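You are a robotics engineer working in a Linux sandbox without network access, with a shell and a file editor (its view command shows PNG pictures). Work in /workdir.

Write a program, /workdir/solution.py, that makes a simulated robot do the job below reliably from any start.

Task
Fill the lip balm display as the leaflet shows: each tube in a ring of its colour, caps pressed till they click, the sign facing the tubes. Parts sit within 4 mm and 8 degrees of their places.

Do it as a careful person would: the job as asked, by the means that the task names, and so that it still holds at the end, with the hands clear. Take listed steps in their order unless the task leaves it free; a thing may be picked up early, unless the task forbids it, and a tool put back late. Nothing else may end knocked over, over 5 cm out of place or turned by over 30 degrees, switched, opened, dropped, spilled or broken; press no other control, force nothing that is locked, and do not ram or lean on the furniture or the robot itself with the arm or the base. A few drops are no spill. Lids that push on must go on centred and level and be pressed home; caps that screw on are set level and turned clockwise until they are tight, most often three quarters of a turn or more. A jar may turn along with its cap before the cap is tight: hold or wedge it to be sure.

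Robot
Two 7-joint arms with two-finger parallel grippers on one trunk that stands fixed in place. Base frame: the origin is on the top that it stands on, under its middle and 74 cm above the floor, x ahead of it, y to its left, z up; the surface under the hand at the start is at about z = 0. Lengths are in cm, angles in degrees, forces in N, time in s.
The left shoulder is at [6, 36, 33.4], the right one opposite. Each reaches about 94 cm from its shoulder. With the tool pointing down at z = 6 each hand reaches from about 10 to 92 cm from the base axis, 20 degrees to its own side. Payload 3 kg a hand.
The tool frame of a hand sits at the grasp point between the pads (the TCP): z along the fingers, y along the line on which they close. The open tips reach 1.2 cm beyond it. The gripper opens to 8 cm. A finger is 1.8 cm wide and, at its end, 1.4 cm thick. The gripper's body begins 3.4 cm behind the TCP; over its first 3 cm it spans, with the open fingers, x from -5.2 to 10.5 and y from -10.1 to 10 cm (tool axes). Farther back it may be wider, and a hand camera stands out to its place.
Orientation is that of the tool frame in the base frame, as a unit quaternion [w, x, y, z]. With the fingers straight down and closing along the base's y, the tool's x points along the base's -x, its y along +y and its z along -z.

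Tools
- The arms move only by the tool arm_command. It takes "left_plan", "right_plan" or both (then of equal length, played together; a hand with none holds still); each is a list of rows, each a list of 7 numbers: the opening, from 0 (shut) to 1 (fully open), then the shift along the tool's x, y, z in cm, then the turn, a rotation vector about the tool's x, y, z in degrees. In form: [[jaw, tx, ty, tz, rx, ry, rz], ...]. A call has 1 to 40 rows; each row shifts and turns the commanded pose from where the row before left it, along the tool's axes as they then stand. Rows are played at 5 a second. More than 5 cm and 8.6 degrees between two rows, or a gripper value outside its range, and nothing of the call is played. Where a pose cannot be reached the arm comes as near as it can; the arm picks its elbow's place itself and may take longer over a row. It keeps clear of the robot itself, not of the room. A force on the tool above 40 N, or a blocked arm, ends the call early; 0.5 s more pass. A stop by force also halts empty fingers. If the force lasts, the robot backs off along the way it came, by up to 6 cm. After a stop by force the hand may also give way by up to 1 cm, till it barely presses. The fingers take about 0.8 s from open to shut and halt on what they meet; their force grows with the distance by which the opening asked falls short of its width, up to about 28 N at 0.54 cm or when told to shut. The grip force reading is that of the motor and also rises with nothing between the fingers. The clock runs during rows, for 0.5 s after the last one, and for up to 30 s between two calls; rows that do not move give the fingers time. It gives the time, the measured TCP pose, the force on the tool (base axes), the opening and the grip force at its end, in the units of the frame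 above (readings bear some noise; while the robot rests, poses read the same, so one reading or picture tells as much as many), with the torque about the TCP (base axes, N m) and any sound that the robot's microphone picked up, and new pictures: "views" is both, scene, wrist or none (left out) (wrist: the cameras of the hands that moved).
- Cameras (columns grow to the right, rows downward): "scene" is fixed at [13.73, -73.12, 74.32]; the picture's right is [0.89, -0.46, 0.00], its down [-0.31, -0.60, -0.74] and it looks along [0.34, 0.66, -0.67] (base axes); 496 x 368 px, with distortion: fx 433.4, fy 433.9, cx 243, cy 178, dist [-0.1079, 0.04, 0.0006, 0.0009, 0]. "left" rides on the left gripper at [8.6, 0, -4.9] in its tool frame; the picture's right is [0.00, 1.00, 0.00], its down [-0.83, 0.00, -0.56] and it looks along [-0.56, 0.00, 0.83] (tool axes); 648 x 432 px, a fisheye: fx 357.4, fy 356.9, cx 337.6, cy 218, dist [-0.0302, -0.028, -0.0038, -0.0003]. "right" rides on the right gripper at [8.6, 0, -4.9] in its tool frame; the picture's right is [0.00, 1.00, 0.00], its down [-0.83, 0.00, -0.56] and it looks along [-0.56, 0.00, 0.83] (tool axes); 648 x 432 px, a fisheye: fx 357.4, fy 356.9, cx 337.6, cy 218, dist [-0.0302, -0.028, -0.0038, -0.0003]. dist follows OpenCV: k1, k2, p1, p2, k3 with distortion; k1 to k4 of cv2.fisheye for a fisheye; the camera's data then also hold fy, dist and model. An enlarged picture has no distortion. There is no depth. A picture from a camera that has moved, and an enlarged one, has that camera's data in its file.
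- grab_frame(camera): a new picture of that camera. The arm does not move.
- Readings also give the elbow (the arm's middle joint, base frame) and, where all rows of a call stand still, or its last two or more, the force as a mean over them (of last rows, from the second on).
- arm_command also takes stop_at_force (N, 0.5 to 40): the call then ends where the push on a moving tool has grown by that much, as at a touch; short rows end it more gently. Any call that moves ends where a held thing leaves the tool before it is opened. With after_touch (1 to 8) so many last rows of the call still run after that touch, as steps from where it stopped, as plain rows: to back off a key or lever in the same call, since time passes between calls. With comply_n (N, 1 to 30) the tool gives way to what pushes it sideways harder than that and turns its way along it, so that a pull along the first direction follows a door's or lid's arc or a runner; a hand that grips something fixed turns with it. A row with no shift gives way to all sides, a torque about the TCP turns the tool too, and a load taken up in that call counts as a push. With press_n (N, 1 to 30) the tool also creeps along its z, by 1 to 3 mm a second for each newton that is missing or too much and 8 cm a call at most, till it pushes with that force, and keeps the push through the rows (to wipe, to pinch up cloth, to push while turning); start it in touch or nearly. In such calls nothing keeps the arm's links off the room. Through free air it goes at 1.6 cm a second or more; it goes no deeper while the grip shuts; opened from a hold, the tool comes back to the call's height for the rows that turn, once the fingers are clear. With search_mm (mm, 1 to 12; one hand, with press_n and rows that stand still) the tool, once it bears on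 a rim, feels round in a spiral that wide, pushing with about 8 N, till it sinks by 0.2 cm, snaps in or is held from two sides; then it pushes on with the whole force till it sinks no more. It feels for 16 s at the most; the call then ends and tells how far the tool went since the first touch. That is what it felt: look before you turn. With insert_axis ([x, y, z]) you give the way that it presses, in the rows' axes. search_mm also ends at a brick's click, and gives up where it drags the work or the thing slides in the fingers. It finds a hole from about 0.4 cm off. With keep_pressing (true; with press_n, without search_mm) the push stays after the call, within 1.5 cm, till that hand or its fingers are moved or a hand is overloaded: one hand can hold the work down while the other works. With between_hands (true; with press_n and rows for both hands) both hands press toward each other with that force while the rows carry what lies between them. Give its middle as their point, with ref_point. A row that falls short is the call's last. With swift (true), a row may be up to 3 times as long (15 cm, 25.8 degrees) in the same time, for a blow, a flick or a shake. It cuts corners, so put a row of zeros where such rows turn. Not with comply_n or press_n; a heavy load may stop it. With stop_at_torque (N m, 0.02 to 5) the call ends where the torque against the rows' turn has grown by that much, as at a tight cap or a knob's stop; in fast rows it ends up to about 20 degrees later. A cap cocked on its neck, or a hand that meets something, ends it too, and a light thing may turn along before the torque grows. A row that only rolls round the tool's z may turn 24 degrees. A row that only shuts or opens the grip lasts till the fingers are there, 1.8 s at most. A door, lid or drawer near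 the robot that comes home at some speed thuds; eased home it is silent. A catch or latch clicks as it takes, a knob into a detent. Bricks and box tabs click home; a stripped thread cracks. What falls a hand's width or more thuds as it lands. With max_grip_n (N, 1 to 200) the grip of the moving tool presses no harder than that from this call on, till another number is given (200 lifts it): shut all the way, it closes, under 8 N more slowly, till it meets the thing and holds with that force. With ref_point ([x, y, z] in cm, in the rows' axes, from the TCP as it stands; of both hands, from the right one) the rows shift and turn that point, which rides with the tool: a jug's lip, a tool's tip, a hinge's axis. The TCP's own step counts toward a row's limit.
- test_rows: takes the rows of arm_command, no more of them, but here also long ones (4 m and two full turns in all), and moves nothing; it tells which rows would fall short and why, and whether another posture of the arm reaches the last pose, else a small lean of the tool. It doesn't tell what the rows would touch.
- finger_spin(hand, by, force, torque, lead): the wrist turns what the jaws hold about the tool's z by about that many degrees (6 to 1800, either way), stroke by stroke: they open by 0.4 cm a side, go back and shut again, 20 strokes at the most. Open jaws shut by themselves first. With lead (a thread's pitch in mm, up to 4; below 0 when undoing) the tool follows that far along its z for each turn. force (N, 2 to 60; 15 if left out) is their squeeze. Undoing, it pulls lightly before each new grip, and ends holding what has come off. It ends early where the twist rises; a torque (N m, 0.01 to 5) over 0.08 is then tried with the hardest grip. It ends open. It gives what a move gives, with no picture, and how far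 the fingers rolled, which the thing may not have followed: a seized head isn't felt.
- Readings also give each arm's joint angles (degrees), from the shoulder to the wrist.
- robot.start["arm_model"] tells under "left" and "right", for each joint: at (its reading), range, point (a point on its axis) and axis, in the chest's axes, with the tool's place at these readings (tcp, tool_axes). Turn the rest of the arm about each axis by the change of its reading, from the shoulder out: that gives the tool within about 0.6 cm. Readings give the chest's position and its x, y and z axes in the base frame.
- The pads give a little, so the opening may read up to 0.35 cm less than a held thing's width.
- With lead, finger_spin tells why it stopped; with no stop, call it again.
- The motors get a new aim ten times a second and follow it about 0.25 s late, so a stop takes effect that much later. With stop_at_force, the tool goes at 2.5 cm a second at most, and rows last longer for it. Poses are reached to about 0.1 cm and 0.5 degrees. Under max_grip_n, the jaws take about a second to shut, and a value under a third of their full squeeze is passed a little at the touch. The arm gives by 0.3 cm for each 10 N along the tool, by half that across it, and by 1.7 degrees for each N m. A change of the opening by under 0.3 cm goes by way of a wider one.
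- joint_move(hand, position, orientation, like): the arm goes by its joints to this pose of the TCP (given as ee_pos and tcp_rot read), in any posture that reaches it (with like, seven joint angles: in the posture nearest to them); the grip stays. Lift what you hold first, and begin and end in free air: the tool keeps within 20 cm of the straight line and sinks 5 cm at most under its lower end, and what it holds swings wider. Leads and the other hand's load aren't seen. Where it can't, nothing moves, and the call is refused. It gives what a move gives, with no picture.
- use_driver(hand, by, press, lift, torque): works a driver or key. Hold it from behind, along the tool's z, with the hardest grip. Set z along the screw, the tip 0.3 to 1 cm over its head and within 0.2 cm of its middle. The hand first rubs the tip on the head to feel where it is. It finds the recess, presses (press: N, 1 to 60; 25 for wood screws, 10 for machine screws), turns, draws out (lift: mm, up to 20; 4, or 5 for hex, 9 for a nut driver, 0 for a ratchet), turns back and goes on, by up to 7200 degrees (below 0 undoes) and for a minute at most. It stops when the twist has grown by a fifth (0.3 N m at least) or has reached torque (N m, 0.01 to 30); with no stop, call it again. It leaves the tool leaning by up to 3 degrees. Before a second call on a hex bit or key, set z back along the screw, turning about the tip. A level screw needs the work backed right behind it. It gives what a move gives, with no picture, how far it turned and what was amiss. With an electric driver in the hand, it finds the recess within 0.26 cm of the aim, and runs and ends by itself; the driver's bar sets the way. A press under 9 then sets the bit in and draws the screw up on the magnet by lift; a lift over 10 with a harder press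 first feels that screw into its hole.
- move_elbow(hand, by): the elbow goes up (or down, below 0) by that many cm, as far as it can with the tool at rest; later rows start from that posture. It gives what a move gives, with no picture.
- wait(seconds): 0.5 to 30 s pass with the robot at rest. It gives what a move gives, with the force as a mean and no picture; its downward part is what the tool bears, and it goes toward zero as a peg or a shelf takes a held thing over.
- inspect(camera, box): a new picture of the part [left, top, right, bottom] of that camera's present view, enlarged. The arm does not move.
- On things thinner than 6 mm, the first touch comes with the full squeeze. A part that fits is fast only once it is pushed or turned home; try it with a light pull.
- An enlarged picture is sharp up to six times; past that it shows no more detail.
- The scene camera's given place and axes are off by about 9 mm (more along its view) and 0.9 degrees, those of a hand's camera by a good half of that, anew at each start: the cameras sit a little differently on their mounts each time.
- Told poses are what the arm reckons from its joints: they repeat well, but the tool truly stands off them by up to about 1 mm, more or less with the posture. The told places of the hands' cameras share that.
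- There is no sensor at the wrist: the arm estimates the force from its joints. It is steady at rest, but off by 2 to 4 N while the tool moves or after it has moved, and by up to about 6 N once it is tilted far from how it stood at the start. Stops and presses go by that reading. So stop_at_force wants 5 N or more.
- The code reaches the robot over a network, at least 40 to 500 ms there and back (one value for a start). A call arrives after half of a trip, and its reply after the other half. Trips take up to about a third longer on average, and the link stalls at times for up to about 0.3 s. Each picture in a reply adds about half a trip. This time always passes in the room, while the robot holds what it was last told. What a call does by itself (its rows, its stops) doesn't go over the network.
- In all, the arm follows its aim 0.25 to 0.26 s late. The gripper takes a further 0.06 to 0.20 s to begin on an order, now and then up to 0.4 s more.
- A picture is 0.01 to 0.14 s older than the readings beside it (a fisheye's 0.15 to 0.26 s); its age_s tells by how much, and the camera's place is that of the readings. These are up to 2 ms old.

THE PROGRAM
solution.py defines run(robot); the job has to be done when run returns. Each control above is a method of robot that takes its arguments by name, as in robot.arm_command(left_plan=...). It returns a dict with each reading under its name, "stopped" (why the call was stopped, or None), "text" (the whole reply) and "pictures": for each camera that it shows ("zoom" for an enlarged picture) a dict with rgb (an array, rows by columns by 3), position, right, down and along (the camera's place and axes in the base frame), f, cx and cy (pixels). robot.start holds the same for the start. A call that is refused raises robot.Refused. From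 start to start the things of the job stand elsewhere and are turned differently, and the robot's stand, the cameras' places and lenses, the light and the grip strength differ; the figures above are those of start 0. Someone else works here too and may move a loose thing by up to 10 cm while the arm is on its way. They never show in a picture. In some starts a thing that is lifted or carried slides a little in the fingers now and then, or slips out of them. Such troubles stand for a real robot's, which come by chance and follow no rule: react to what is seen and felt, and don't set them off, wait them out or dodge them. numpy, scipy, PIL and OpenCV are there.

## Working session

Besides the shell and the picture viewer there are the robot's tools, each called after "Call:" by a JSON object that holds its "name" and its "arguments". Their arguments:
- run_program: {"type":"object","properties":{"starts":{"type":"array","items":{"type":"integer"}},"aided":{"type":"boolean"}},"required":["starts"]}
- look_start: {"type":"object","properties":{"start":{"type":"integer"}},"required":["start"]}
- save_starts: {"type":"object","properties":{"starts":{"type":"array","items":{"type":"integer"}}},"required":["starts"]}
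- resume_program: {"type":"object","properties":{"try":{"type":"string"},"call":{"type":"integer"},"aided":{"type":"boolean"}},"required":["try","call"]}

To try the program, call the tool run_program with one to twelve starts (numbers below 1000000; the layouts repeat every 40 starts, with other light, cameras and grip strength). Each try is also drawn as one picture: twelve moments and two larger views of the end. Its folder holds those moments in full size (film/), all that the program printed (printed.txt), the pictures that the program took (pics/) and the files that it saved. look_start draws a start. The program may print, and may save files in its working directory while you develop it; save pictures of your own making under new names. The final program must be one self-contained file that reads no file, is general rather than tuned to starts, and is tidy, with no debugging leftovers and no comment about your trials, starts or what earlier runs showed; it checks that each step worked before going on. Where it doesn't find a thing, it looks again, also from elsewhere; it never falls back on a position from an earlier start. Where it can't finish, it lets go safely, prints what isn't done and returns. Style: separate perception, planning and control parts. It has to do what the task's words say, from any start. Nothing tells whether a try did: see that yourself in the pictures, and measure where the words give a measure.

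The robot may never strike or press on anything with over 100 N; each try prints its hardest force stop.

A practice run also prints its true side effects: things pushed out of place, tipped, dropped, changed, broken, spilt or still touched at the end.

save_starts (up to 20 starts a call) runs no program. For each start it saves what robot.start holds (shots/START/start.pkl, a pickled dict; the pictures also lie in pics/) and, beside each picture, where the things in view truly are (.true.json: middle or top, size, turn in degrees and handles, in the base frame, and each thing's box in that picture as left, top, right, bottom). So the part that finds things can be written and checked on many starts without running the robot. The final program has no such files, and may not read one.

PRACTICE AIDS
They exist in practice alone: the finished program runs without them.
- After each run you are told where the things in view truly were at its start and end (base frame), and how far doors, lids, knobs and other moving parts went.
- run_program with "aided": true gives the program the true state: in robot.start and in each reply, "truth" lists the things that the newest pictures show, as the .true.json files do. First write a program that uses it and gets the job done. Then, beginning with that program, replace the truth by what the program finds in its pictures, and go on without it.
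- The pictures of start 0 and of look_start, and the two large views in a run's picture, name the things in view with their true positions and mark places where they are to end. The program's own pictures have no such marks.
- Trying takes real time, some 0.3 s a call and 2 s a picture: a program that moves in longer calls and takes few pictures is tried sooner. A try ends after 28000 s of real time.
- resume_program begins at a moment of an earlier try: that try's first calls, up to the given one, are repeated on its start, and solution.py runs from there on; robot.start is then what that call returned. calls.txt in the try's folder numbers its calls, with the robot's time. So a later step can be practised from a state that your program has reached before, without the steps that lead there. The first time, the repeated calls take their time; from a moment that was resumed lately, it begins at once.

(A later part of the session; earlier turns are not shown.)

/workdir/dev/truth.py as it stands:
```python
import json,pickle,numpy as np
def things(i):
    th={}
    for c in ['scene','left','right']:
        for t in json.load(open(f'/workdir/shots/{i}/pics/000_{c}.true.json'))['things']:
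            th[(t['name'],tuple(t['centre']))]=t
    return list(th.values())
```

View /workdir/dev/v.png

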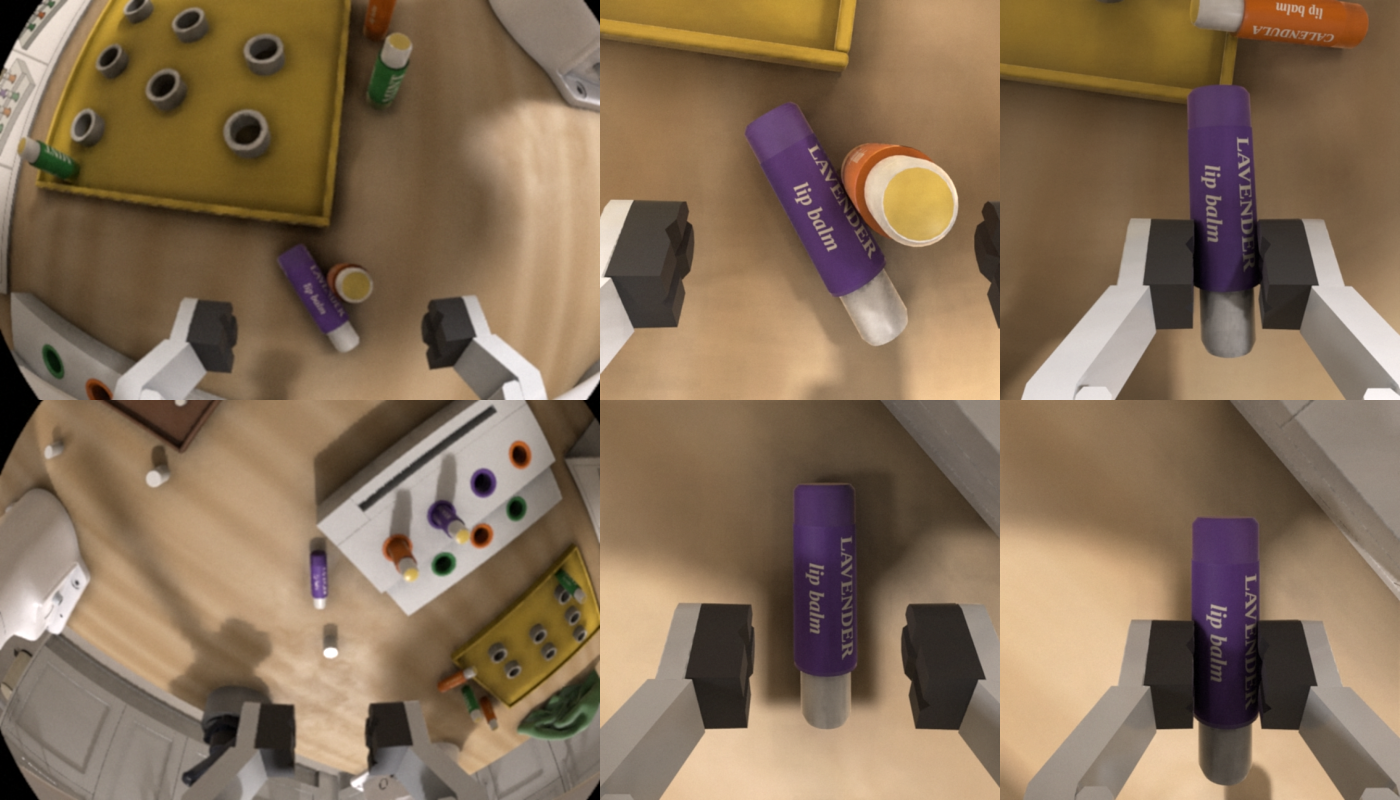

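```bash
cd /workdir/dev; for d in ../runs/02[0-4]_* ../runs/01[5-9]_*; do n=$(grep -c "slipped" $d/log.txt); [ $n -gt 0 ] && echo "$(basename $d): $(grep -E 'slipped|^pick' $d/log.txt | awk '/slipped/{printf "| SLIP %s ", $4} /^pick/{ if ($0 ~ / 0\.[6-9][0-9]* *\] pose/ || $0 ~ / 1\.[0-9]* *\] pose.* (-?[3-6][0-9])\.0 gap/) {match($0,/-?[0-9]+\.0 gap/); printf "%s:%s ", $5, substr($0,RSTART,RLENGTH-6)} }')"; done; grep -n "def measure_load" -A32 src/2_perception.py; grep -n "def pad_depth" -B6 -A8 src/*.py; sed -n 333,343p src/3_planning.py
```

```text
023_start247: | SLIP cap 
023_start248: | SLIP slipped 
024_start259: | SLIP tube tube:45 tube:35 tube:35 tube:35 tube:45 tube:0 | SLIP tube 
018_start164: | SLIP tube | SLIP tube tube:45 cap:30 
018_start193: | SLIP tube cap:-30 cap:40 | SLIP cap cap:35 
319:def measure_load(view, load):
320-    """How a thing lies between the pads. A tube or cap may have slid down or swung."""
321-    down = -view.tool_axes[2] * [1.0, 0.0, 1.0]
322-    centred = np.array([0.0, -load.centre[1], 0.0, 0.0])
323-    starts = [(0.0, 0.0)] if load.kind == "sign" else product((0.0, 0.5, 1.0, 1.5, 2.0, -0.5), (0.0, 8.0, -8.0))
324-    best = (-1.0, load, 0.0)
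325-    for slide, swing in starts:
326-        fit = fit_outline([view], lambda values, _: held_outline(shifted_load(load, values), view),
327-                          centred + [*slide * down, swing], SIGN_DOUBT if load.kind == "sign" else LOAD_DOUBT, [])
328-        found = shifted_load(load, fit.values)
329-        merit = fit.support - 0.1 * norms(fit.values[:3]) - 0.006 * abs(fit.values[3])
330-        if load.kind == "tube":
331-            merit += 0.5 * neck_contrast(view, found.moved(view.tool_axes, view.tool_at))
332-        if merit > best[0]:
333-            best = (merit, found, fit.support)
334-    return best[1:]
335-
336-
337-def height_in_seat(views, seat, blockers):
338-    """How far over this seat a tube or a cap stands, or None where it is not there."""
339-    found, support = max((measure_part(views, replace(seat, centre=seat.centre + rise * UP), blockers, SEAT_DOUBT)
340-                          for rise in (0.0, CLICK_TRAVEL)), key=lambda result: result[1])
341-    offset = found.centre - seat.centre
342-    return offset[2] if support > (0.55 if len(views) == 1 else 0.42) and norms(offset[:2]) < 0.45 else None
343-
344-
345-def closed_end(view, cap):
346-    """A vote that the cap's closed end lies along its axis (above 0) or against it (below 0).
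347-
348-    The thin wall of an open end shows as two edges close together, all the way round.
349-    """
350-    facing = unit(view.eye - cap.centre) @ cap.axis
351-    middle = cap.centre + np.sign(facing) * cap.axis * LENGTH["cap"] / 2
src/3_planning.py-332-            pose = Pose(pad, yaw, pitch)
src/3_planning.py-333-            return pose.shifted(-PAD_MIDDLE * pose.axes[:, 2])
src/3_planning.py-334-
src/3_planning.py-335-        def reach_below(pitch):
src/3_planning.py-336-            return 0.9 * (np.cos(np.radians(pitch)) + abs(np.sin(np.radians(pitch))))
src/3_planning.py-337-
src/3_planning.py:338:        def pad_depth(pitch, ahead):
src/3_planning.py-339-            """How far a pad reaches down at a point so far ahead of its middle."""
src/3_planning.py-340-            sine, cosine = abs(np.sin(np.radians(pitch))) + 1e-6, np.cos(np.radians(pitch))
src/3_planning.py-341-            return min((0.9 - ahead * sine) / cosine, (0.9 + ahead * cosine) / sine)
src/3_planning.py-342-
src/3_planning.py-343-        def all_round(pad, off, pitch):
src/3_planning.py-344-            return [around(pad + off * direction(yaw), yaw, pitch) for yaw in np.arange(0.0, 360.0, 10.0)]
src/3_planning.py-345-
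src/3_planning.py-346-        if thing.kind == "sign":
            return pose.shifted(-PAD_MIDDLE * pose.axes[:, 2])

        def reach_below(pitch):
            return 0.9 * (np.cos(np.radians(pitch)) + abs(np.sin(np.radians(pitch))))

        def pad_depth(pitch, ahead):
            """How far a pad reaches down at a point so far ahead of its middle."""
            sine, cosine = abs(np.sin(np.radians(pitch))) + 1e-6, np.cos(np.radians(pitch))
            return min((0.9 - ahead * sine) / cosine, (0.9 + ahead * cosine) / sine)

        def all_round(pad, off, pitch):grep: ../runs/022_start229/log.txt: No such file or directory
bash: [: -gt: unary operator expected
grep: ../runs/016_start133/log.txt: No such file or directory
bash: [: -gt: unary operator expected
grep: ../runs/017_start133/log.txt: No such file or directory
bash: [: -gt: unary operator expected
grep: ../runs/019_start133/log.txt: No such file or directory
bash: [: -gt: unary operator expected
```

```bash
cd /workdir/dev; sed -n 1,405p src/1_geometry.py
```

```text
# =============================================================================
# Geometry
# =============================================================================

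HANDS = ("left", "right")
UP = np.array([0.0, 0.0, 1.0])
FINGERS_DOWN = np.diag([-1.0, 1.0, -1.0])
PAD_MIDDLE, FINGER_REACH = 0.3, 1.2

LENGTH = {"tube": 6.0, "cap": 2.1}
RADIUS = {"tube": 0.8, "cap": 0.82}
BODY_LENGTH, NECK_RADIUS, BALM_RADIUS, CROWN_RADIUS = 4.6, 0.64, 0.515, 0.74
CAPPED_LENGTH, CLICK_TRAVEL = 6.75, 0.45

BLOCK_HALF_LENGTH, BLOCK_HALF_WIDTH, BLOCK_STEP = 10.5, 6.8, -1.6
BACK_HEIGHT, FRONT_HEIGHT = 4.6, 2.8
RINGS = np.array([(u, 1.0, BACK_HEIGHT) for u in (-6.9, -2.3, 2.3, 6.9)]
                 + [(u, -4.2, FRONT_HEIGHT) for u in (-4.6, 0.0, 4.6)])
ROWS = (range(0, 4), range(4, 7))
RING_RADIUS, HOLE_DEPTH = 1.275, 1.6
SLOT = np.array([0.0, 5.6, BACK_HEIGHT])

SIGN_HALF = np.array([6.9, 0.2, 6.0])
FLOWER_HEIGHT, FLOWER_RADIUS = -1.1, 1.3
ENTRY = {"tube": HOLE_DEPTH, "cap": LENGTH["tube"] + LENGTH["cap"] - CAPPED_LENGTH, "sign": HOLE_DEPTH}
TRAY_FLOOR, TRAY_RIM = 0.5, 1.1
LEAFLET_LEAN, LEAFLET_LENGTH = 26.8, 30.0
FAR_LIMIT = 69.0


def norms(vectors):
    return np.sqrt(np.einsum("...i,...i", vectors, vectors))


def unit(vectors):
    return vectors / (norms(vectors)[..., None] + 1e-12)


def wrap(angle, middle=0.0):
    return (angle - middle + 180.0) % 360.0 - 180.0 + middle


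def ramp(value, low, high):
    return np.clip((value - low) / (high - low), 0.0, 1.0)


def turned(vector):
    return Rotation.from_rotvec(vector, degrees=True).as_matrix()


def about_y(angle):
    c, s = np.cos(np.radians(angle)), np.sin(np.radians(angle))
    return np.array([[c, 0.0, s], [0.0, 1.0, 0.0], [-s, 0.0, c]])


def about_z(angle):
    c, s = np.cos(np.radians(angle)), np.sin(np.radians(angle))
    return np.array([[c, -s, 0.0], [s, c, 0.0], [0.0, 0.0, 1.0]])


def direction(azimuth, tilt=90.0):
    """Unit vector that leans from the vertical by tilt toward azimuth."""
    a, t = np.broadcast_arrays(np.radians(azimuth), np.radians(tilt))
    return np.stack([np.sin(t) * np.cos(a), np.sin(t) * np.sin(a), np.cos(t)], -1)


def heading(v):
    return float(np.degrees(np.arctan2(v[1], v[0])))


def angle_between(a, b):
    return float(np.degrees(np.arccos(np.clip(unit(a) @ unit(b), -1.0, 1.0))))


def lattice(*axes):
    return np.stack(np.meshgrid(*axes, indexing="ij"), -1).reshape(-1, len(axes))


def spread(low, high, step):
    return np.linspace(low, high, int(np.ceil((high - low) / step - 1e-9)) + 1)


@dataclass(frozen=True, eq=False)
class Pose:
    """Tool pose that closes level. Pitch lifts the camera's side of the hand."""
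    at: np.ndarray
    yaw: float
    pitch: float = 0.0

    @cached_property
    def axes(self):
        return about_z(self.yaw) @ about_y(self.pitch) @ FINGERS_DOWN

    def shifted(self, by):
        return Pose(self.at + by, self.yaw, self.pitch)

    def at_height(self, z):
        return self.shifted((z - self.at[2]) * UP)


@dataclass(eq=False)
class Box:
    centre: np.ndarray
    axes: np.ndarray
    half: np.ndarray

    @property
    def span(self):
        return float(np.linalg.norm(self.half))

    def distance(self, points):
        q = np.abs((points - self.centre) @ self.axes) - self.half
        deepest = np.maximum(np.maximum(q[..., 0], q[..., 1]), q[..., 2])
        return norms(np.maximum(q, 0.0)) + np.minimum(deepest, 0.0)

    def skin(self, step):
        grid = lattice(*(spread(-h, h, step) for h in self.half))
        outer = (np.abs(grid) > np.asarray(self.half) - 1e-6).any(1)
        return self.centre + grid[outer] @ self.axes.T


@dataclass(eq=False)
class Rod:
    centre: np.ndarray
    axis: np.ndarray
    radius: float
    half: float

    @property
    def span(self):
        return float(np.hypot(self.radius, self.half))

    def distance(self, points):
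        offset = points - self.centre
        along = offset @ self.axis
        radial = np.sqrt(np.maximum(norms(offset) ** 2 - along ** 2, 0.0)) - self.radius
        axial = np.abs(along) - self.half
        return (np.hypot(np.maximum(radial, 0.0), np.maximum(axial, 0.0))
                + np.minimum(np.maximum(radial, axial), 0.0))

    def skin(self, step):
        across = np.linalg.svd(self.axis[None])[2][1:]
        count = max(12, int(6.3 * self.radius / step))
        rim = direction(np.arange(count) * 360.0 / count)[:, :2] @ across * self.radius
        along = spread(-self.half, self.half, step)[:, None, None] * self.axis
        return (self.centre + rim + along).reshape(-1, 3)


@dataclass(eq=False)
class Yielding:
    """A light thing that may be brushed by so much."""
    shape: object
    leeway: float

    def __getattr__(self, name):
        return getattr(self.shape, name)

    def distance(self, points):
        return self.shape.distance(points) + self.leeway


@dataclass(eq=False)
class Part:
    """A tube or a cap; its axis runs toward the balm or the closed end."""
    kind: str
    colour: str
    centre: np.ndarray
    axis: np.ndarray
    score: float = 0.0
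    ends_known: bool = False

    @property
    def shape(self):
        return Rod(self.centre, self.axis, RADIUS[self.kind], LENGTH[self.kind] / 2)

    @property
    def foot(self):
        return self.centre - self.axis * LENGTH[self.kind] / 2

    @property
    def top(self):
        return self.centre + self.axis * LENGTH[self.kind] / 2

    @property
    def upright(self):
        return self.axis[2] > 0.98

    @property
    def name(self):
        return f"{self.colour} {self.kind}"

    def moved(self, axes, shift):
        return replace(self, centre=axes @ self.centre + shift, axis=axes @ self.axis)


@dataclass(eq=False)
class Sign:
    """The sign's axes: x along its width, y out of its back, z toward its top."""
    centre: np.ndarray
    axes: np.ndarray
    kind = name = "sign"

    @property
    def shape(self):
        return Box(self.centre, self.axes, SIGN_HALF)

    @property
    def axis(self):
        return self.axes[:, 2]

    @property
    def foot(self):
        return self.centre - self.axis * SIGN_HALF[2]

    @property
    def yaw(self):
        return heading(self.axes[:, 0])

    def holder(self):
        return Box(self.foot + 1.0 * UP, about_z(self.yaw), np.array([4.1, 0.85, 1.55]))

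    def moved(self, axes, shift):
        return Sign(axes @ self.centre + shift, axes @ self.axes)


@dataclass(eq=False)
class Block:
    """The display's axes: x along its rows, y toward its slot."""
    origin: np.ndarray
    yaw: float

    def place(self, local):
        return self.origin + np.asarray(local) @ about_z(self.yaw).T

    def shapes(self):
        tiers = ((BLOCK_STEP, BLOCK_HALF_WIDTH, BACK_HEIGHT),
                 (-BLOCK_HALF_WIDTH, BLOCK_STEP, FRONT_HEIGHT))
        return [Box(self.place([0.0, (near + far) / 2, top / 2]), about_z(self.yaw),
                    np.array([BLOCK_HALF_LENGTH, (far - near) / 2, top / 2]))
                for near, far, top in tiers]

    def seat(self, ring, kind, colour):
        """The tube, or its cap, as it sits in a ring when the job is done."""
        height = LENGTH["tube"] / 2 if kind == "tube" else CAPPED_LENGTH - LENGTH["cap"] / 2
        return Part(kind, colour, self.place(RINGS[ring]) + (height - HOLE_DEPTH) * UP, UP)

    def sign_seat(self):
        return Sign(self.place(SLOT) + (SIGN_HALF[2] - HOLE_DEPTH) * UP, about_z(self.yaw))


def finger_shapes(at, axes, gap):
    """Rough boxes round both fingers, for telling what they hide."""
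    boxes = (((0.0, 0.7, 0.3), (0.9, 0.7, 0.9)), ((0.0, 1.35, -2.0), (1.1, 1.35, 1.4)))
    return [Box(at + axes @ [x, side * (gap / 2 + y), z], axes, np.array(half))
            for side in (-1, 1) for (x, y, z), half in boxes]


def beyond_work():
    """The space behind the work area, where a wall may stand."""
    return Box(np.array([FAR_LIMIT + 50.0, 0.0, 0.0]), np.eye(3), np.array([50.0, 500.0, 500.0]))


class Grid:
    """A raster over the work area."""
    STEP = 0.25
    LOW, HIGH = np.array([8.0, -64.0]), np.array([68.0, 64.0])
    SHAPE = tuple(((HIGH - LOW) / STEP).astype(int) + 1)

    @classmethod
    def point(cls, cell):
        return cls.LOW + np.asarray(cell) * cls.STEP

    @classmethod
    def cell(cls, points):
        index = np.rint((points[..., :2] - cls.LOW) / cls.STEP).astype(int)
        return tuple(np.moveaxis(np.clip(index, 0, np.array(cls.SHAPE) - 1), -1, 0))

    @classmethod
    def plane(cls, z):
        xy = cls.point(np.moveaxis(np.indices(cls.SHAPE), 0, -1))
        return np.dstack([xy, np.full(cls.SHAPE, z)])

    @classmethod
    def disc(cls, radius):
        reach = int(radius / cls.STEP)
        return (np.hypot(*np.mgrid[-reach:reach + 1, -reach:reach + 1]) * cls.STEP
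                <= radius).astype(np.uint8)


class Clutter:
    """Low things that are no part of the job, as footprints at a few heights."""
    LEVELS = (0.9, 1.7, 2.6, 3.6, 4.6)
    centre, span = np.zeros(3), np.inf

    def __init__(self, footprints):
        self.gaps = [(ndimage.distance_transform_edt(~taken) - 0.5) * Grid.STEP if taken.any()
                     else np.full(Grid.SHAPE, 99.0) for taken in footprints]

    def distance(self, points):
        cell = Grid.cell(points)
        return np.min([np.hypot(np.maximum(gap[cell], 0.0), np.maximum(points[..., 2] - z, 0.0))
                       for z, gap in zip(self.LEVELS, self.gaps)], axis=0)


@dataclass
class Scene:
    """What is known of the table."""
    robot: list
    block: Block = None
    colours: list = None
    tubes: set = field(default_factory=set)
    caps: set = field(default_factory=set)
    unpressed: set = field(default_factory=set)
    sign_fitted: bool = False
    loose: list = field(default_factory=list)
    sign: Sign = None
    holder: Box = None
    leaflet: Box = None
    trays: list = field(default_factory=list)
    clutter: Clutter = None

    def seat(self, kind, ring=None):
        if kind == "sign":
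            return self.block.sign_seat()
        return self.block.seat(ring, kind, self.colours[ring] if kind == "tube" else "white")

    def like(self, seat):
        """The loose things that would fit a seat."""
        return [thing for thing in [*self.loose, self.sign] if thing and thing.name == seat.name]

    def is_done(self, kind, ring):
        if kind == "sign":
            return self.sign_fitted
        return ring in (self.tubes if kind == "tube" else self.caps - self.unpressed)

    def note_fitted(self, kind, ring, clicked):
        if kind == "sign":
            self.sign, self.sign_fitted = self.seat(kind), True
        else:
            (self.tubes if kind == "tube" else self.caps).add(ring)
        if kind == "cap" and not clicked:
            self.unpressed.add(ring)

    def note_seen(self, ring, filled, cap_height):
        capped = cap_height is not None
        for rings, there in ((self.tubes, filled), (self.caps, capped),
                             (self.unpressed, capped and cap_height > 0.6 * CLICK_TRAVEL)):
            (rings.add if there else rings.discard)(ring)

    def floor(self, points):
        height = np.zeros(np.shape(points)[:-1])
        for tray in self.trays:
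            inside = np.abs((points - tray.centre) @ tray.axes)[..., :2] < tray.half[:2]
            height[inside.all(-1)] = TRAY_FLOOR
        return height

    def lacking(self, parts):
        """The colours of the parts that the job still needs besides these."""
        needed = Counter(colour for ring, colour in enumerate(self.colours) if ring not in self.tubes)
        needed["white"] = len(RINGS) - len(self.caps)
        return needed - Counter(part.colour for part in parts)

    def likeliest(self, parts):
        """Of parts that may be there, as many as the job still needs and those beyond doubt."""
        kept = []
        for part in sorted(parts, key=lambda part: -part.score - 0.15 * part.upright):
            if part.score > 0.5 or part.colour in self.lacking(kept) and part.score > (0.25 if part.upright else 0.35):
                kept.append(part)
        return kept

    def rims(self):
        rims = []
        for tray, k, side in product(self.trays, (0, 1), (-1, 1)):
            half = np.array([*tray.half[:2], TRAY_RIM / 2])
            half[k] = 0.25
            centre = tray.centre + side * (tray.half[k] - 0.25) * tray.axes[:, k]
            rims.append(Box(np.array([*centre[:2], TRAY_RIM / 2]), tray.axes, half))
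        return rims

    def fitted(self, but=None):
        shapes = []
        for ring in self.tubes - {but}:
            foot = self.block.seat(ring, "tube", "").foot
            stack = (((CAPPED_LENGTH, RADIUS["cap"]),) if ring in self.caps
                     else ((BODY_LENGTH, RADIUS["tube"]), (LENGTH["tube"], NECK_RADIUS)))
            shapes += [Rod(foot + top / 2 * UP, UP, radius, top / 2) for top, radius in stack]
        return shapes

    def large(self, but=None):
        sign = self.sign.shape if self.sign and self.sign is not but else None
        block = self.block.shapes() if self.block else []
        return self.robot + block + [s for s in (sign, self.holder, self.leaflet) if s]

    def small(self, but=None):
        return self.rims() + [part.shape for part in self.loose if part is not but]

    def solids(self, but=None, ring=None):
        return self.large(but) + self.fitted(ring) + self.small(but)

    def obstacles(self, but=None, ring=None, leeway=0.0):
        slight = self.small(but) + ([self.clutter] if self.clutter else [])
        return (self.large(but) + self.fitted(ring) + [beyond_work()]
                + [Yielding(shape, leeway) for shape in slight])
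```

```bash
cd /workdir/dev; sed -n 1,318p src/2_perception.py
```

```text
# =============================================================================
# Perception
# =============================================================================

COLOURS = ("orange", "purple", "green")
PART_DOUBT = (0.3, 0.3, 0.05, 10.0, 0.5)
TUBE_DOUBT = (0.2, 0.2, 0.05, 0.1, 0.1)
LOAD_DOUBT = (0.3, 0.1, 0.3, 5.0)
SIGN_DOUBT = (0.3, 0.05, 0.01, 0.05)
SEAT_DOUBT = (0.1, 0.1, 0.1, 0.1, 0.1)


@dataclass
class Camera:
    """What has been learnt about one hand's camera."""
    mount: np.ndarray = field(default_factory=lambda: np.zeros(6))
    table_tint: np.ndarray = None


class View:
    """One picture of a hand camera, and where the hand was."""

    def __init__(self, picture, camera, tool_at, tool_axes, gap):
        self.picture, self.camera = picture, camera
        self.tool_at, self.tool_axes = tool_at, tool_axes
        self.fingers = finger_shapes(tool_at, tool_axes, gap)
        self.focal = np.array([picture["f"], picture.get("fy", picture["f"])])
        self.middle = np.array([picture["cx"], picture["cy"]])
        self.fisheye = picture.get("model") == "fisheye"
        self.size = picture["rgb"].shape[:2]
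        left, _, right = np.linalg.svd(np.array([picture[k] for k in ("right", "down", "along")]).T)
        self.told_axes = left @ right
        self.classes = {}
        self.remount()

    def remount(self):
        mount, tool = self.camera.mount, self.tool_axes
        self.eye = self.picture["position"] + tool @ mount[:3]
        self.axes = tool @ turned(mount[3:]) @ tool.T @ self.told_axes

    def project(self, points):
        q = (points - self.eye) @ self.axes
        if self.fisheye:
            radius = np.hypot(q[..., 0], q[..., 1]) + 1e-9
            angle = np.minimum(np.arctan2(radius, q[..., 2]), 1.3)
            scale = angle * np.polyval([*self.picture["dist"][::-1], 1.0], angle ** 2) / radius
        else:
            scale = 1.0 / np.maximum(q[..., 2], 0.1)
        return q[..., :2] * scale[..., None] * self.focal + self.middle

    @staticmethod
    def read(image, pixels):
        flat = pixels.reshape(-1, 2).astype(np.float32)
        padded = np.pad(flat, ((0, -len(flat) % 1024), (0, 0))).reshape(-1, 1024, 2)
        values = cv2.remap(image, padded, None, cv2.INTER_LINEAR).reshape(-1, *image.shape[2:])
        return values[:len(flat)].reshape(pixels.shape[:-1] + image.shape[2:])

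    def sample(self, image, points):
        return self.read(image, self.project(points))

    @cached_property
    def tint(self):
        """Red over green and blue over green, as logarithms: free of shading."""
        log = np.log(cv2.GaussianBlur(self.picture["rgb"].astype(np.float32), (0, 0), 0.8) + 4.0)
        return log[..., ::2] - log[..., 1:2]

    @cached_property
    def tone(self):
        """Tint and brightness together, for finding edges."""
        log = np.log(cv2.GaussianBlur(self.picture["rgb"].astype(np.float32), (0, 0), 0.8) + 12.0)
        return np.dstack([2.5 * (log[..., ::2] - log[..., 1:2]), log.mean(-1)])

    @cached_property
    def pallor(self):
        """The weakest channel: high on the white block, low on rings and in holes."""
        least = cv2.GaussianBlur(self.picture["rgb"].astype(np.float32), (0, 0), 0.8).min(-1)
        return np.dstack([least / (np.percentile(least, 90) + 1.0)] * 2)

    def glow(self, pale):
        """How much warmer the light is round each pixel: in a shadow it comes from the wood."""
        size = tuple(int(50.0 * side / self.focal[0]) + 1 for side in self.size[::-1])
        ground = ndimage.median_filter(cv2.resize(pale, size, interpolation=cv2.INTER_AREA), 11, mode="reflect")
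        return cv2.resize(np.clip(-ground, 0.0, 0.4) * (ground > -0.65), self.size[::-1])

    def shade(self, name):
        """How well each pixel fits a class of colour, from 0 to 1."""
        if name not in self.classes:
            red, blue = np.moveaxis(self.tint - self.camera.table_tint, -1, 0)
            if name == "white":
                glow = self.glow(paleness(red, blue))
                red, blue = red - 0.16 * glow, blue + 0.26 * glow
            self.classes[name] = (255.0 * SHADES[name](red, blue) + 0.5).astype(np.uint8)
        return self.classes[name] * np.float32(1.0 / 255.0)

    @cached_property
    def inside(self):
        rows, columns = np.indices(self.size)
        offset = (np.dstack([columns, rows]) - self.middle) / self.focal
        inside = np.linalg.norm(offset, axis=-1) < (0.88 if self.fisheye else np.inf)
        inside[:2] = inside[-2:] = inside[:, :2] = inside[:, -2:] = False
        return inside

    def open_to(self, shapes, margin=0.3):
        """1 where the picture shows neither the hand nor any of these shapes."""
        mask = self.inside.astype(np.uint8)
        palm = Box(self.tool_at - 6.0 * self.tool_axes[:, 2], self.tool_axes, np.array([2.2, 10.2, 2.7]))
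        for shape in [*shapes, *self.fingers, palm]:
            points = shape.skin(max(1.0, shape.span / 8))
            points = points[unit(points - self.eye) @ self.axes[:, 2] > 0.4]
            if len(points) > 2:
                pixels = np.clip(self.project(points), -3000, 3000).astype(np.int32)
                border = 2 * margin * self.focal[0] / max(np.linalg.norm(shape.centre - self.eye), 15.0)
                hull = cv2.convexHull(pixels)
                cv2.fillConvexPoly(mask, hull, 0)
                cv2.polylines(mask, [hull], True, 0, max(1, int(border)))
        return mask.astype(np.float32)

    def sees(self, points, shapes):
        """Which of the points lie in the picture with no shape before them."""
        seen = self.sample(self.inside.astype(np.float32), points) > 0.99
        steps = np.arange(0.3, 12.0, 0.3)[:, None, None]
        rays = points + steps * unit(self.eye - points)
        for shape in [*shapes, *self.fingers]:
            if shape.distance(points[:1])[0] < 40.0:
                seen &= shape.distance(rays).min(0) > 0.03
        return seen


def paleness(red, blue):
    return (0.85 * blue - 0.53 * red) / 0.305


def warmth(red, blue):
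    return red + 0.55 * blue


SHADES = {
    "white": lambda r, b: ramp(paleness(r, b), 0.3, 0.7) * ramp(np.abs(warmth(r, b) + 0.02), 0.14, 0.07),
    "orange": lambda r, b: ramp(r, 0.14, 0.28) * ramp(b, -0.12, -0.26),
    "purple": lambda r, b: ramp(b, 0.34, 0.5),
    "green": lambda r, b: ramp(r, -0.24, -0.44),
    "ring": lambda r, b: np.max([SHADES[colour](r, b) for colour in COLOURS], axis=0),
    "yellow": lambda r, b: ramp(b, -0.2, -0.32) * ramp(np.abs(r - 0.02), 0.2, 0.12),
    "brown": lambda r, b: (ramp(warmth(r, b), 0.04, 0.08) * ramp(warmth(r, b), 0.26, 0.2)
                           * ramp(np.abs(b), 0.28, 0.22)),
    "cream": lambda r, b: ramp(warmth(r, b), -0.015, -0.045) * ramp(b, -0.15, -0.05) * ramp(r, -0.3, -0.2),
    "wood": lambda r, b: (ramp(np.abs(warmth(r, b)), 0.1, 0.06) * ramp(paleness(r, b), 0.5, 0.3)
                          * ramp(b, -0.32, -0.24)),
}


def table_tint(views):
    """The tint of the bare table: the commonest one in the work area."""
    points = lattice(np.arange(14.0, 48.0, 0.5), np.arange(-45.0, 45.0, 0.5), [0.0])
    tints = np.vstack([v.sample(v.tint, points)[v.sample(v.open_to([]), points) > 0.99] for v in views])
    middle = np.median(tints, axis=0)
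    for _ in range(5):
        middle = tints[np.linalg.norm(tints - middle, axis=1) < 0.1].mean(0)
    return middle


def mosaic(views, masks, name, z):
    """Mean fit of a colour over the views at each cell of a level, and their number."""
    plane = Grid.plane(z)
    total, count = np.zeros(Grid.SHAPE), np.zeros(Grid.SHAPE)
    for view, mask in zip(views, masks):
        values = view.sample(np.dstack([view.shade(name) * mask, mask]), plane)
        total += values[..., 0]
        count += values[..., 1]
    return total / np.maximum(count, 0.5), count


# --- Fitting outlines to edges ------------------------------------------------

@dataclass
class Fit:
    values: np.ndarray
    support: float


def nearest_edges(view, image, points, tangents, reach):
    """For outline points: the edge pixel, the normal, px per cm and the contrast."""
    pixels = view.project(points)
    along = unit(view.project(points + 0.01 * tangents) - pixels)
    normal = along[:, ::-1] * [1.0, -1.0]
    scale = view.focal[0] / np.linalg.norm(points - view.eye, axis=1)
    step = np.maximum(reach * scale, 2.5) / 10.0
    across = np.arange(-12, 13)[:, None, None, None] * (normal * step[:, None])
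    beside = np.linspace(-0.06, 0.06, 5)[:, None, None] * (along * scale[:, None])
    profile = view.read(image, pixels + across + beside).mean(1)
    slope = np.linalg.norm(profile[4:] - profile[:-4], axis=-1)
    best = np.argmax(slope[1:-1] * np.exp(-0.5 * (np.arange(-9, 10)[:, None] / 9.0) ** 2), axis=0) + 1
    before, peak, after = (slope[best + k, np.arange(len(points))] for k in (-1, 0, 1))
    shift = np.clip(0.5 * (before - after) / np.minimum(before - 2 * peak + after, -1e-6), -1.0, 1.0)
    contrast = (peak - np.percentile(slope, 20, axis=0)) / np.minimum(4 * step / 3.0, 1.0)
    return pixels + normal * ((best - 10 + shift) * step)[:, None], normal, scale, contrast


def fit_outline(views, outline, start, doubt, blockers, reaches=(0.25, 0.15, 0.08, 0.06), layer="tone"):
    """Move an outline onto the edges that the views show.

    outline(values, view) gives points, tangents and which of them face the view;
    doubt tells how far each value may be from start.
    """
    start = np.asarray(start, float)
    values, support = start.copy(), 0.0
    for reach in reaches:
        found = []
        for view in views:
            points, tangents, facing = outline(values, view)
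            use = facing & view.sees(points, blockers)
            if use.any():
                edges = nearest_edges(view, getattr(view, layer), points[use], tangents[use], reach)
                found.append((view, use, *edges))
        if not found:
            return Fit(values, 0.0)
        trust = np.concatenate([ramp(f[5], 0.02, 0.2) for f in found])
        tolerance = np.concatenate([np.maximum(0.25 * reach, 0.5 / f[4]) for f in found])

        def misses(v):
            return np.concatenate([((view.project(outline(v, view)[0][use]) - edge) * normal).sum(1) / scale
                                   for view, use, edge, normal, scale, _ in found])

        base = misses(values)
        slopes = np.stack([(misses(values + 1e-3 * e) - base) / 1e-3 for e in np.eye(len(values))], 1)
        change = np.zeros(len(values))
        for _ in range(8):
            weight = trust / (1.0 + ((base + slopes @ change) / tolerance) ** 2) / (3 * tolerance) ** 2
            prior = np.diag(1.0 / np.square(doubt))
            change = np.linalg.solve(slopes.T * weight @ slopes + prior,
                                     prior @ (start - values) - slopes.T * weight @ base)
        values = values + change
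        agree = (np.abs(base + slopes @ change) < 2 * tolerance) & (trust > 0.2)
        support = agree.sum() / max(len(agree), 20)
    return Fit(values, support)


def circle(centre, first, second, radius, count):
    c, s, _ = direction(np.arange(count) * 360.0 / count).T[:, :, None]
    return centre + radius * (c * first + s * second), c * second - s * first


def ring_outline(values, view):
    block = Block(values[:3], values[3])
    rims = [circle(centre, *np.eye(3)[:2], RING_RADIUS, 24) for centre in block.place(RINGS)]
    points, tangents = (np.vstack(arrays) for arrays in zip(*rims))
    return points, tangents, np.ones(len(points), bool)


SIDES = {"tube": ((0.1, 4.5, RADIUS["tube"]), (4.8, 5.8, NECK_RADIUS)), "cap": ((0.1, 1.8, RADIUS["cap"]),)}
RIMS = {"tube": ((0.0, RADIUS["tube"], -1), (BODY_LENGTH, NECK_RADIUS, 0), (LENGTH["tube"], BALM_RADIUS, 1)),
        "cap": ((0.0, RADIUS["cap"], -1), (LENGTH["cap"], CROWN_RADIUS, 1))}


def part_outline(part, eye):
    offset = eye - part.foot
    height = offset @ part.axis
    toward = unit(offset - height * part.axis + 1e-6)
    distance = max(offset @ toward, 1.0)
    side = np.cross(part.axis, toward)
    pieces = []
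    for (low, high, radius), sense in product(SIDES[part.kind], (-1, 1)):
        graze = radius / distance
        line = (part.foot + spread(low, high, 0.2)[:, None] * part.axis
                + radius * (graze * toward + sense * np.sqrt(1 - graze ** 2) * side))
        pieces.append((line, np.tile(part.axis, (len(line), 1)), np.full(len(line), distance > 2.0)))
    for level, radius, end in RIMS[part.kind]:
        centre = part.foot + level * part.axis
        points, tangents = circle(centre, toward, side, radius, 32)
        face_on = end * (height - level) > 0.5
        near = ((points - centre) @ toward > 0.25 * radius) & (distance > 2.0)
        pieces.append((points, tangents, (near & (radius != BALM_RADIUS)) | face_on))
    return tuple(np.concatenate(arrays) for arrays in zip(*pieces))


def measure_part(views, part, blockers, doubt, rough=False):
    """Refine a loose or seated part; doubt is for x, y, z, its turn and its lean."""
    def at(values):
        axes = turned(values[3] * UP) @ turned(values[4] * unit(np.cross(UP, part.axis) + [1e-6, 0, 0]))
        return replace(part, centre=values[:3], axis=axes @ part.axis)

    fit = fit_outline(views, lambda values, view: part_outline(at(values), view.eye),
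                      [*part.centre, 0.0, 0.0], doubt, blockers, (0.4, 0.3) * rough + (0.25, 0.15, 0.08, 0.06))
    return at(fit.values), fit.support


def locate_part(views, part, blockers):
    """Measure a loose part that may be a few millimetres from where it is thought to be."""
    best = (part, 0.0)
    for shift in (np.zeros(3), *(0.35 * direction(np.arange(0.0, 360.0, 60.0)))):
        if best[1] < 0.75:
            fit = measure_part(views, part.moved(np.eye(3), shift), blockers, PART_DOUBT, rough=True)
            best = max(best, fit, key=lambda result: result[1])
    return best


def shifted_load(load, values):
    """A held thing after a shift in the tool's frame and a turn about the closing line."""
    turn = about_y(values[3])
    return load.moved(turn, values[:3] + PAD_MIDDLE * (UP - turn @ UP))


def held_outline(load, view):
    thing = load.moved(view.tool_axes, view.tool_at)
    return sign_outline(thing, view.eye, 24) if thing.kind == "sign" else part_outline(thing, view.eye)


def neck_contrast(view, tube):
    """How clearly the coloured body ends and the white neck begins just where this pose has it."""
    side = unit(np.cross(tube.axis, view.eye - tube.centre))
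    around = direction(np.arange(-40.0, 41.0, 10.0))[:, :2] @ [np.cross(side, tube.axis), side]
    body, neck = (np.percentile(view.sample(view.pallor, tube.foot + level * tube.axis + radius * around)[:, 0], 30)
                  for level, radius in ((BODY_LENGTH - 0.3, RADIUS["tube"]), (BODY_LENGTH + 0.3, NECK_RADIUS)))
    return ramp((neck + 0.02) / (body + 0.02), 1.1, 1.7)
```

```bash
cd /workdir/dev; cat tplan.py; cat t7.py; ls *.pkl scenes 2>/dev/null | head; cat ed.py; export OMP_NUM_THREADS=1; ./lg 024_start259 262 272 200 | head; 
```

```text
import build; build.lib()
from sol import *
import pickle,time,sys
from truth import things
np.set_printoptions(precision=1, suppress=True, linewidth=200)
st=pickle.load(open('/workdir/shots/0/start.pkl','rb'))
arms=[Arm(h,st['arm_model'][h],np.array(st['chest position'])) for h in HANDS]
def scene(i):
    sc=Scene(robot_shapes(arms))
    for t in things(i):
        c=np.array(t['centre'],float); n=t['name']
        if n=='display block': sc.block=Block(c*[1,1,0],t['yaw'])
        elif 'sign' in n: sc.sign=Sign(c,about_z(t.get('yaw',-90))); sc.holder=sc.sign.holder()
        elif 'leaflet' in n: pass
        elif 'cap' in n: sc.loose.append(Part('cap','white',c,UP if t.get('tilt',0)<20 else direction({2:0,4:45,5:0,25:0}.get(i,0))))
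        else: sc.loose.append(Part('tube',n.split()[0],c,UP))
    sc.colours='orange purple purple orange green orange green'.split()
    if sc.sign:
        ax=about_y(LEAFLET_LEAN); half=np.array([7,21.5,15.]); foot=np.array([54.35 if max(p.centre[0] for p in sc.loose if p.centre[1]<sc.sign.centre[1]-31)>47 or sc.sign.centre[0]>41 else 49.35,sc.sign.centre[1]-52,0])
        sc.leaflet=Box(foot+ax@(half*[1,0,1]),ax,half)
        sc.trays=[Box((sc.sign.centre-7*sc.sign.axes[:,1])*[1,1,0],sc.sign.axes,np.array([10.,10.9,.5]))]
    return sc
LOG=[];NP={}
def do(i):
    sc=scene(i); pl=Planner(arms,sc); out=[]; t0=time.time()
    for row in ROWS:
        for kind in ('tube','cap'):
            for ring in row:
                seat=sc.block.seat(ring,kind,'')
                for n in range(3):
                    c=[p for p in sc.loose if p.kind==kind and (kind=='cap' or p.colour==sc.colours[ring])]
                    if not c: out.append('?'); break
                    tr=pl.transfers(c,seat,ring,lambda t:False)
                    if not tr: out.append(f'FAIL{kind}{ring}{[p.centre for p in c]}'); sc.loose.remove(c[0]); break
                    g=tr[0].grasp; pose=tr[0].goal; sc.loose.remove(g.thing); LOG.append((i,g.arm.name,g.pose.at,g.pose.yaw,g.pose.pitch,g.gap))
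                    tight='T' if g.gap<2.3 else ''
                    if tr[0].seats: out.append(f'{g.arm.name[0]}{tr[0].cost:.0f}{tight}'); NP[g.pose.pitch]=NP.get(g.pose.pitch,0)+1; break
                    q=g.load.moved(pose.axes,pose.at)
                    if q.axis[2]>.9: q=replace(q,axis=UP)
                    sc.loose.append(q); out.append(f'[{kind[0]}{ring}{tight} {g.arm.name[0]}{g.thing.centre[:2]}p{g.pose.pitch:.0f}>{pose.pitch:.0f} c{g.cost:.1f}]')
                (sc.tubes if kind=='tube' else sc.caps).add(ring)
    if sc.sign:
        tr=pl.transfers([sc.sign],sc.block.sign_seat(),None,lambda t:False)
        out.append(f'S{tr[0].grasp.arm.name[0]}{tr[0].grasp.pose.pitch:.0f}c{tr[0].cost:.1f}' if tr else 'SIGNFAIL')
    out=[o for o in out if len(o)>2 or o[-1] in '56789']; print(i,' '.join(out),f'{time.time()-t0:.0f}s',flush=True)
if __name__=='__main__':
    for i in sys.argv[1:]: do(int(i))
    print(NP)
from rp import *
d=sys.argv[1]; arms=arms_of(d); sc=pic(d,150).scene; pl=Planner(arms,sc); p=sc.loose[0]
floors=[Box(-UP*50,np.eye(3),np.array([500,500,50.]))]+sc.trays
f,b=hand_clouds(2.2)
names={'guard':pl.guards,'large':sc.large(),'rims':sc.rims(),'floor':floors,'self':[p.shape]}
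res=[]
for price,ps in Planner.styles(p):
    ps=ps()
    if abs(ps[0].pitch)<25: continue
    D={k:np.minimum(b.distances(ps,s,2.),f.distances(ps,s,2.) if k!='self' else 9) for k,s in names.items()}
    D['rims']=D['rims']+.25
    m=np.min(list(D.values()),0)
    for k in np.argsort(-m)[:2]: res.append((m[k],price,ps[k],{n:round(D[n][k],2) for n in D}))
res.sort(key=lambda r:-r[0])
for m,price,q,D in res[:14]: print(f'{m:.2f} pr{price:.1f} y{q.yaw} p{q.pitch}',q.at-p.centre*[1,1,0],{k:float(v) for k,v in D.items()},[pl.effort(a,[q]) is not None for a in arms],[pl.effort(a,[q.shifted(8*UP)]) is not None for a in arms])
ends0.pkl
plan0.pkl
plan20.pkl
plan9.pkl
pol0.pkl
G,P,L,C=['/workdir/dev/src/'+f for f in ('1_geometry.py','2_perception.py','3_planning.py','4_control.py')]
def sub(f,a,b,n=1):
    s=open(f).read(); assert s.count(a)>=1,(f,a); open(f,'w').write(s.replace(a,b) if n==0 else s.replace(a,b,n))
def cut(f,a,b,new):
    s=open(f).read(); i=s.index(a); j=s.index(b,i) if b else len(s); open(f,'w').write(s[:i]+new+s[j:])
look_closer @262
  #265 p070 
  #268 p071 
  #271 p072 
    find_parts pL(53.1,0.5)0.97
attempt @271 tube 2
PRINT no purple tube is in sight and in reach
look_everywhere @271
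```

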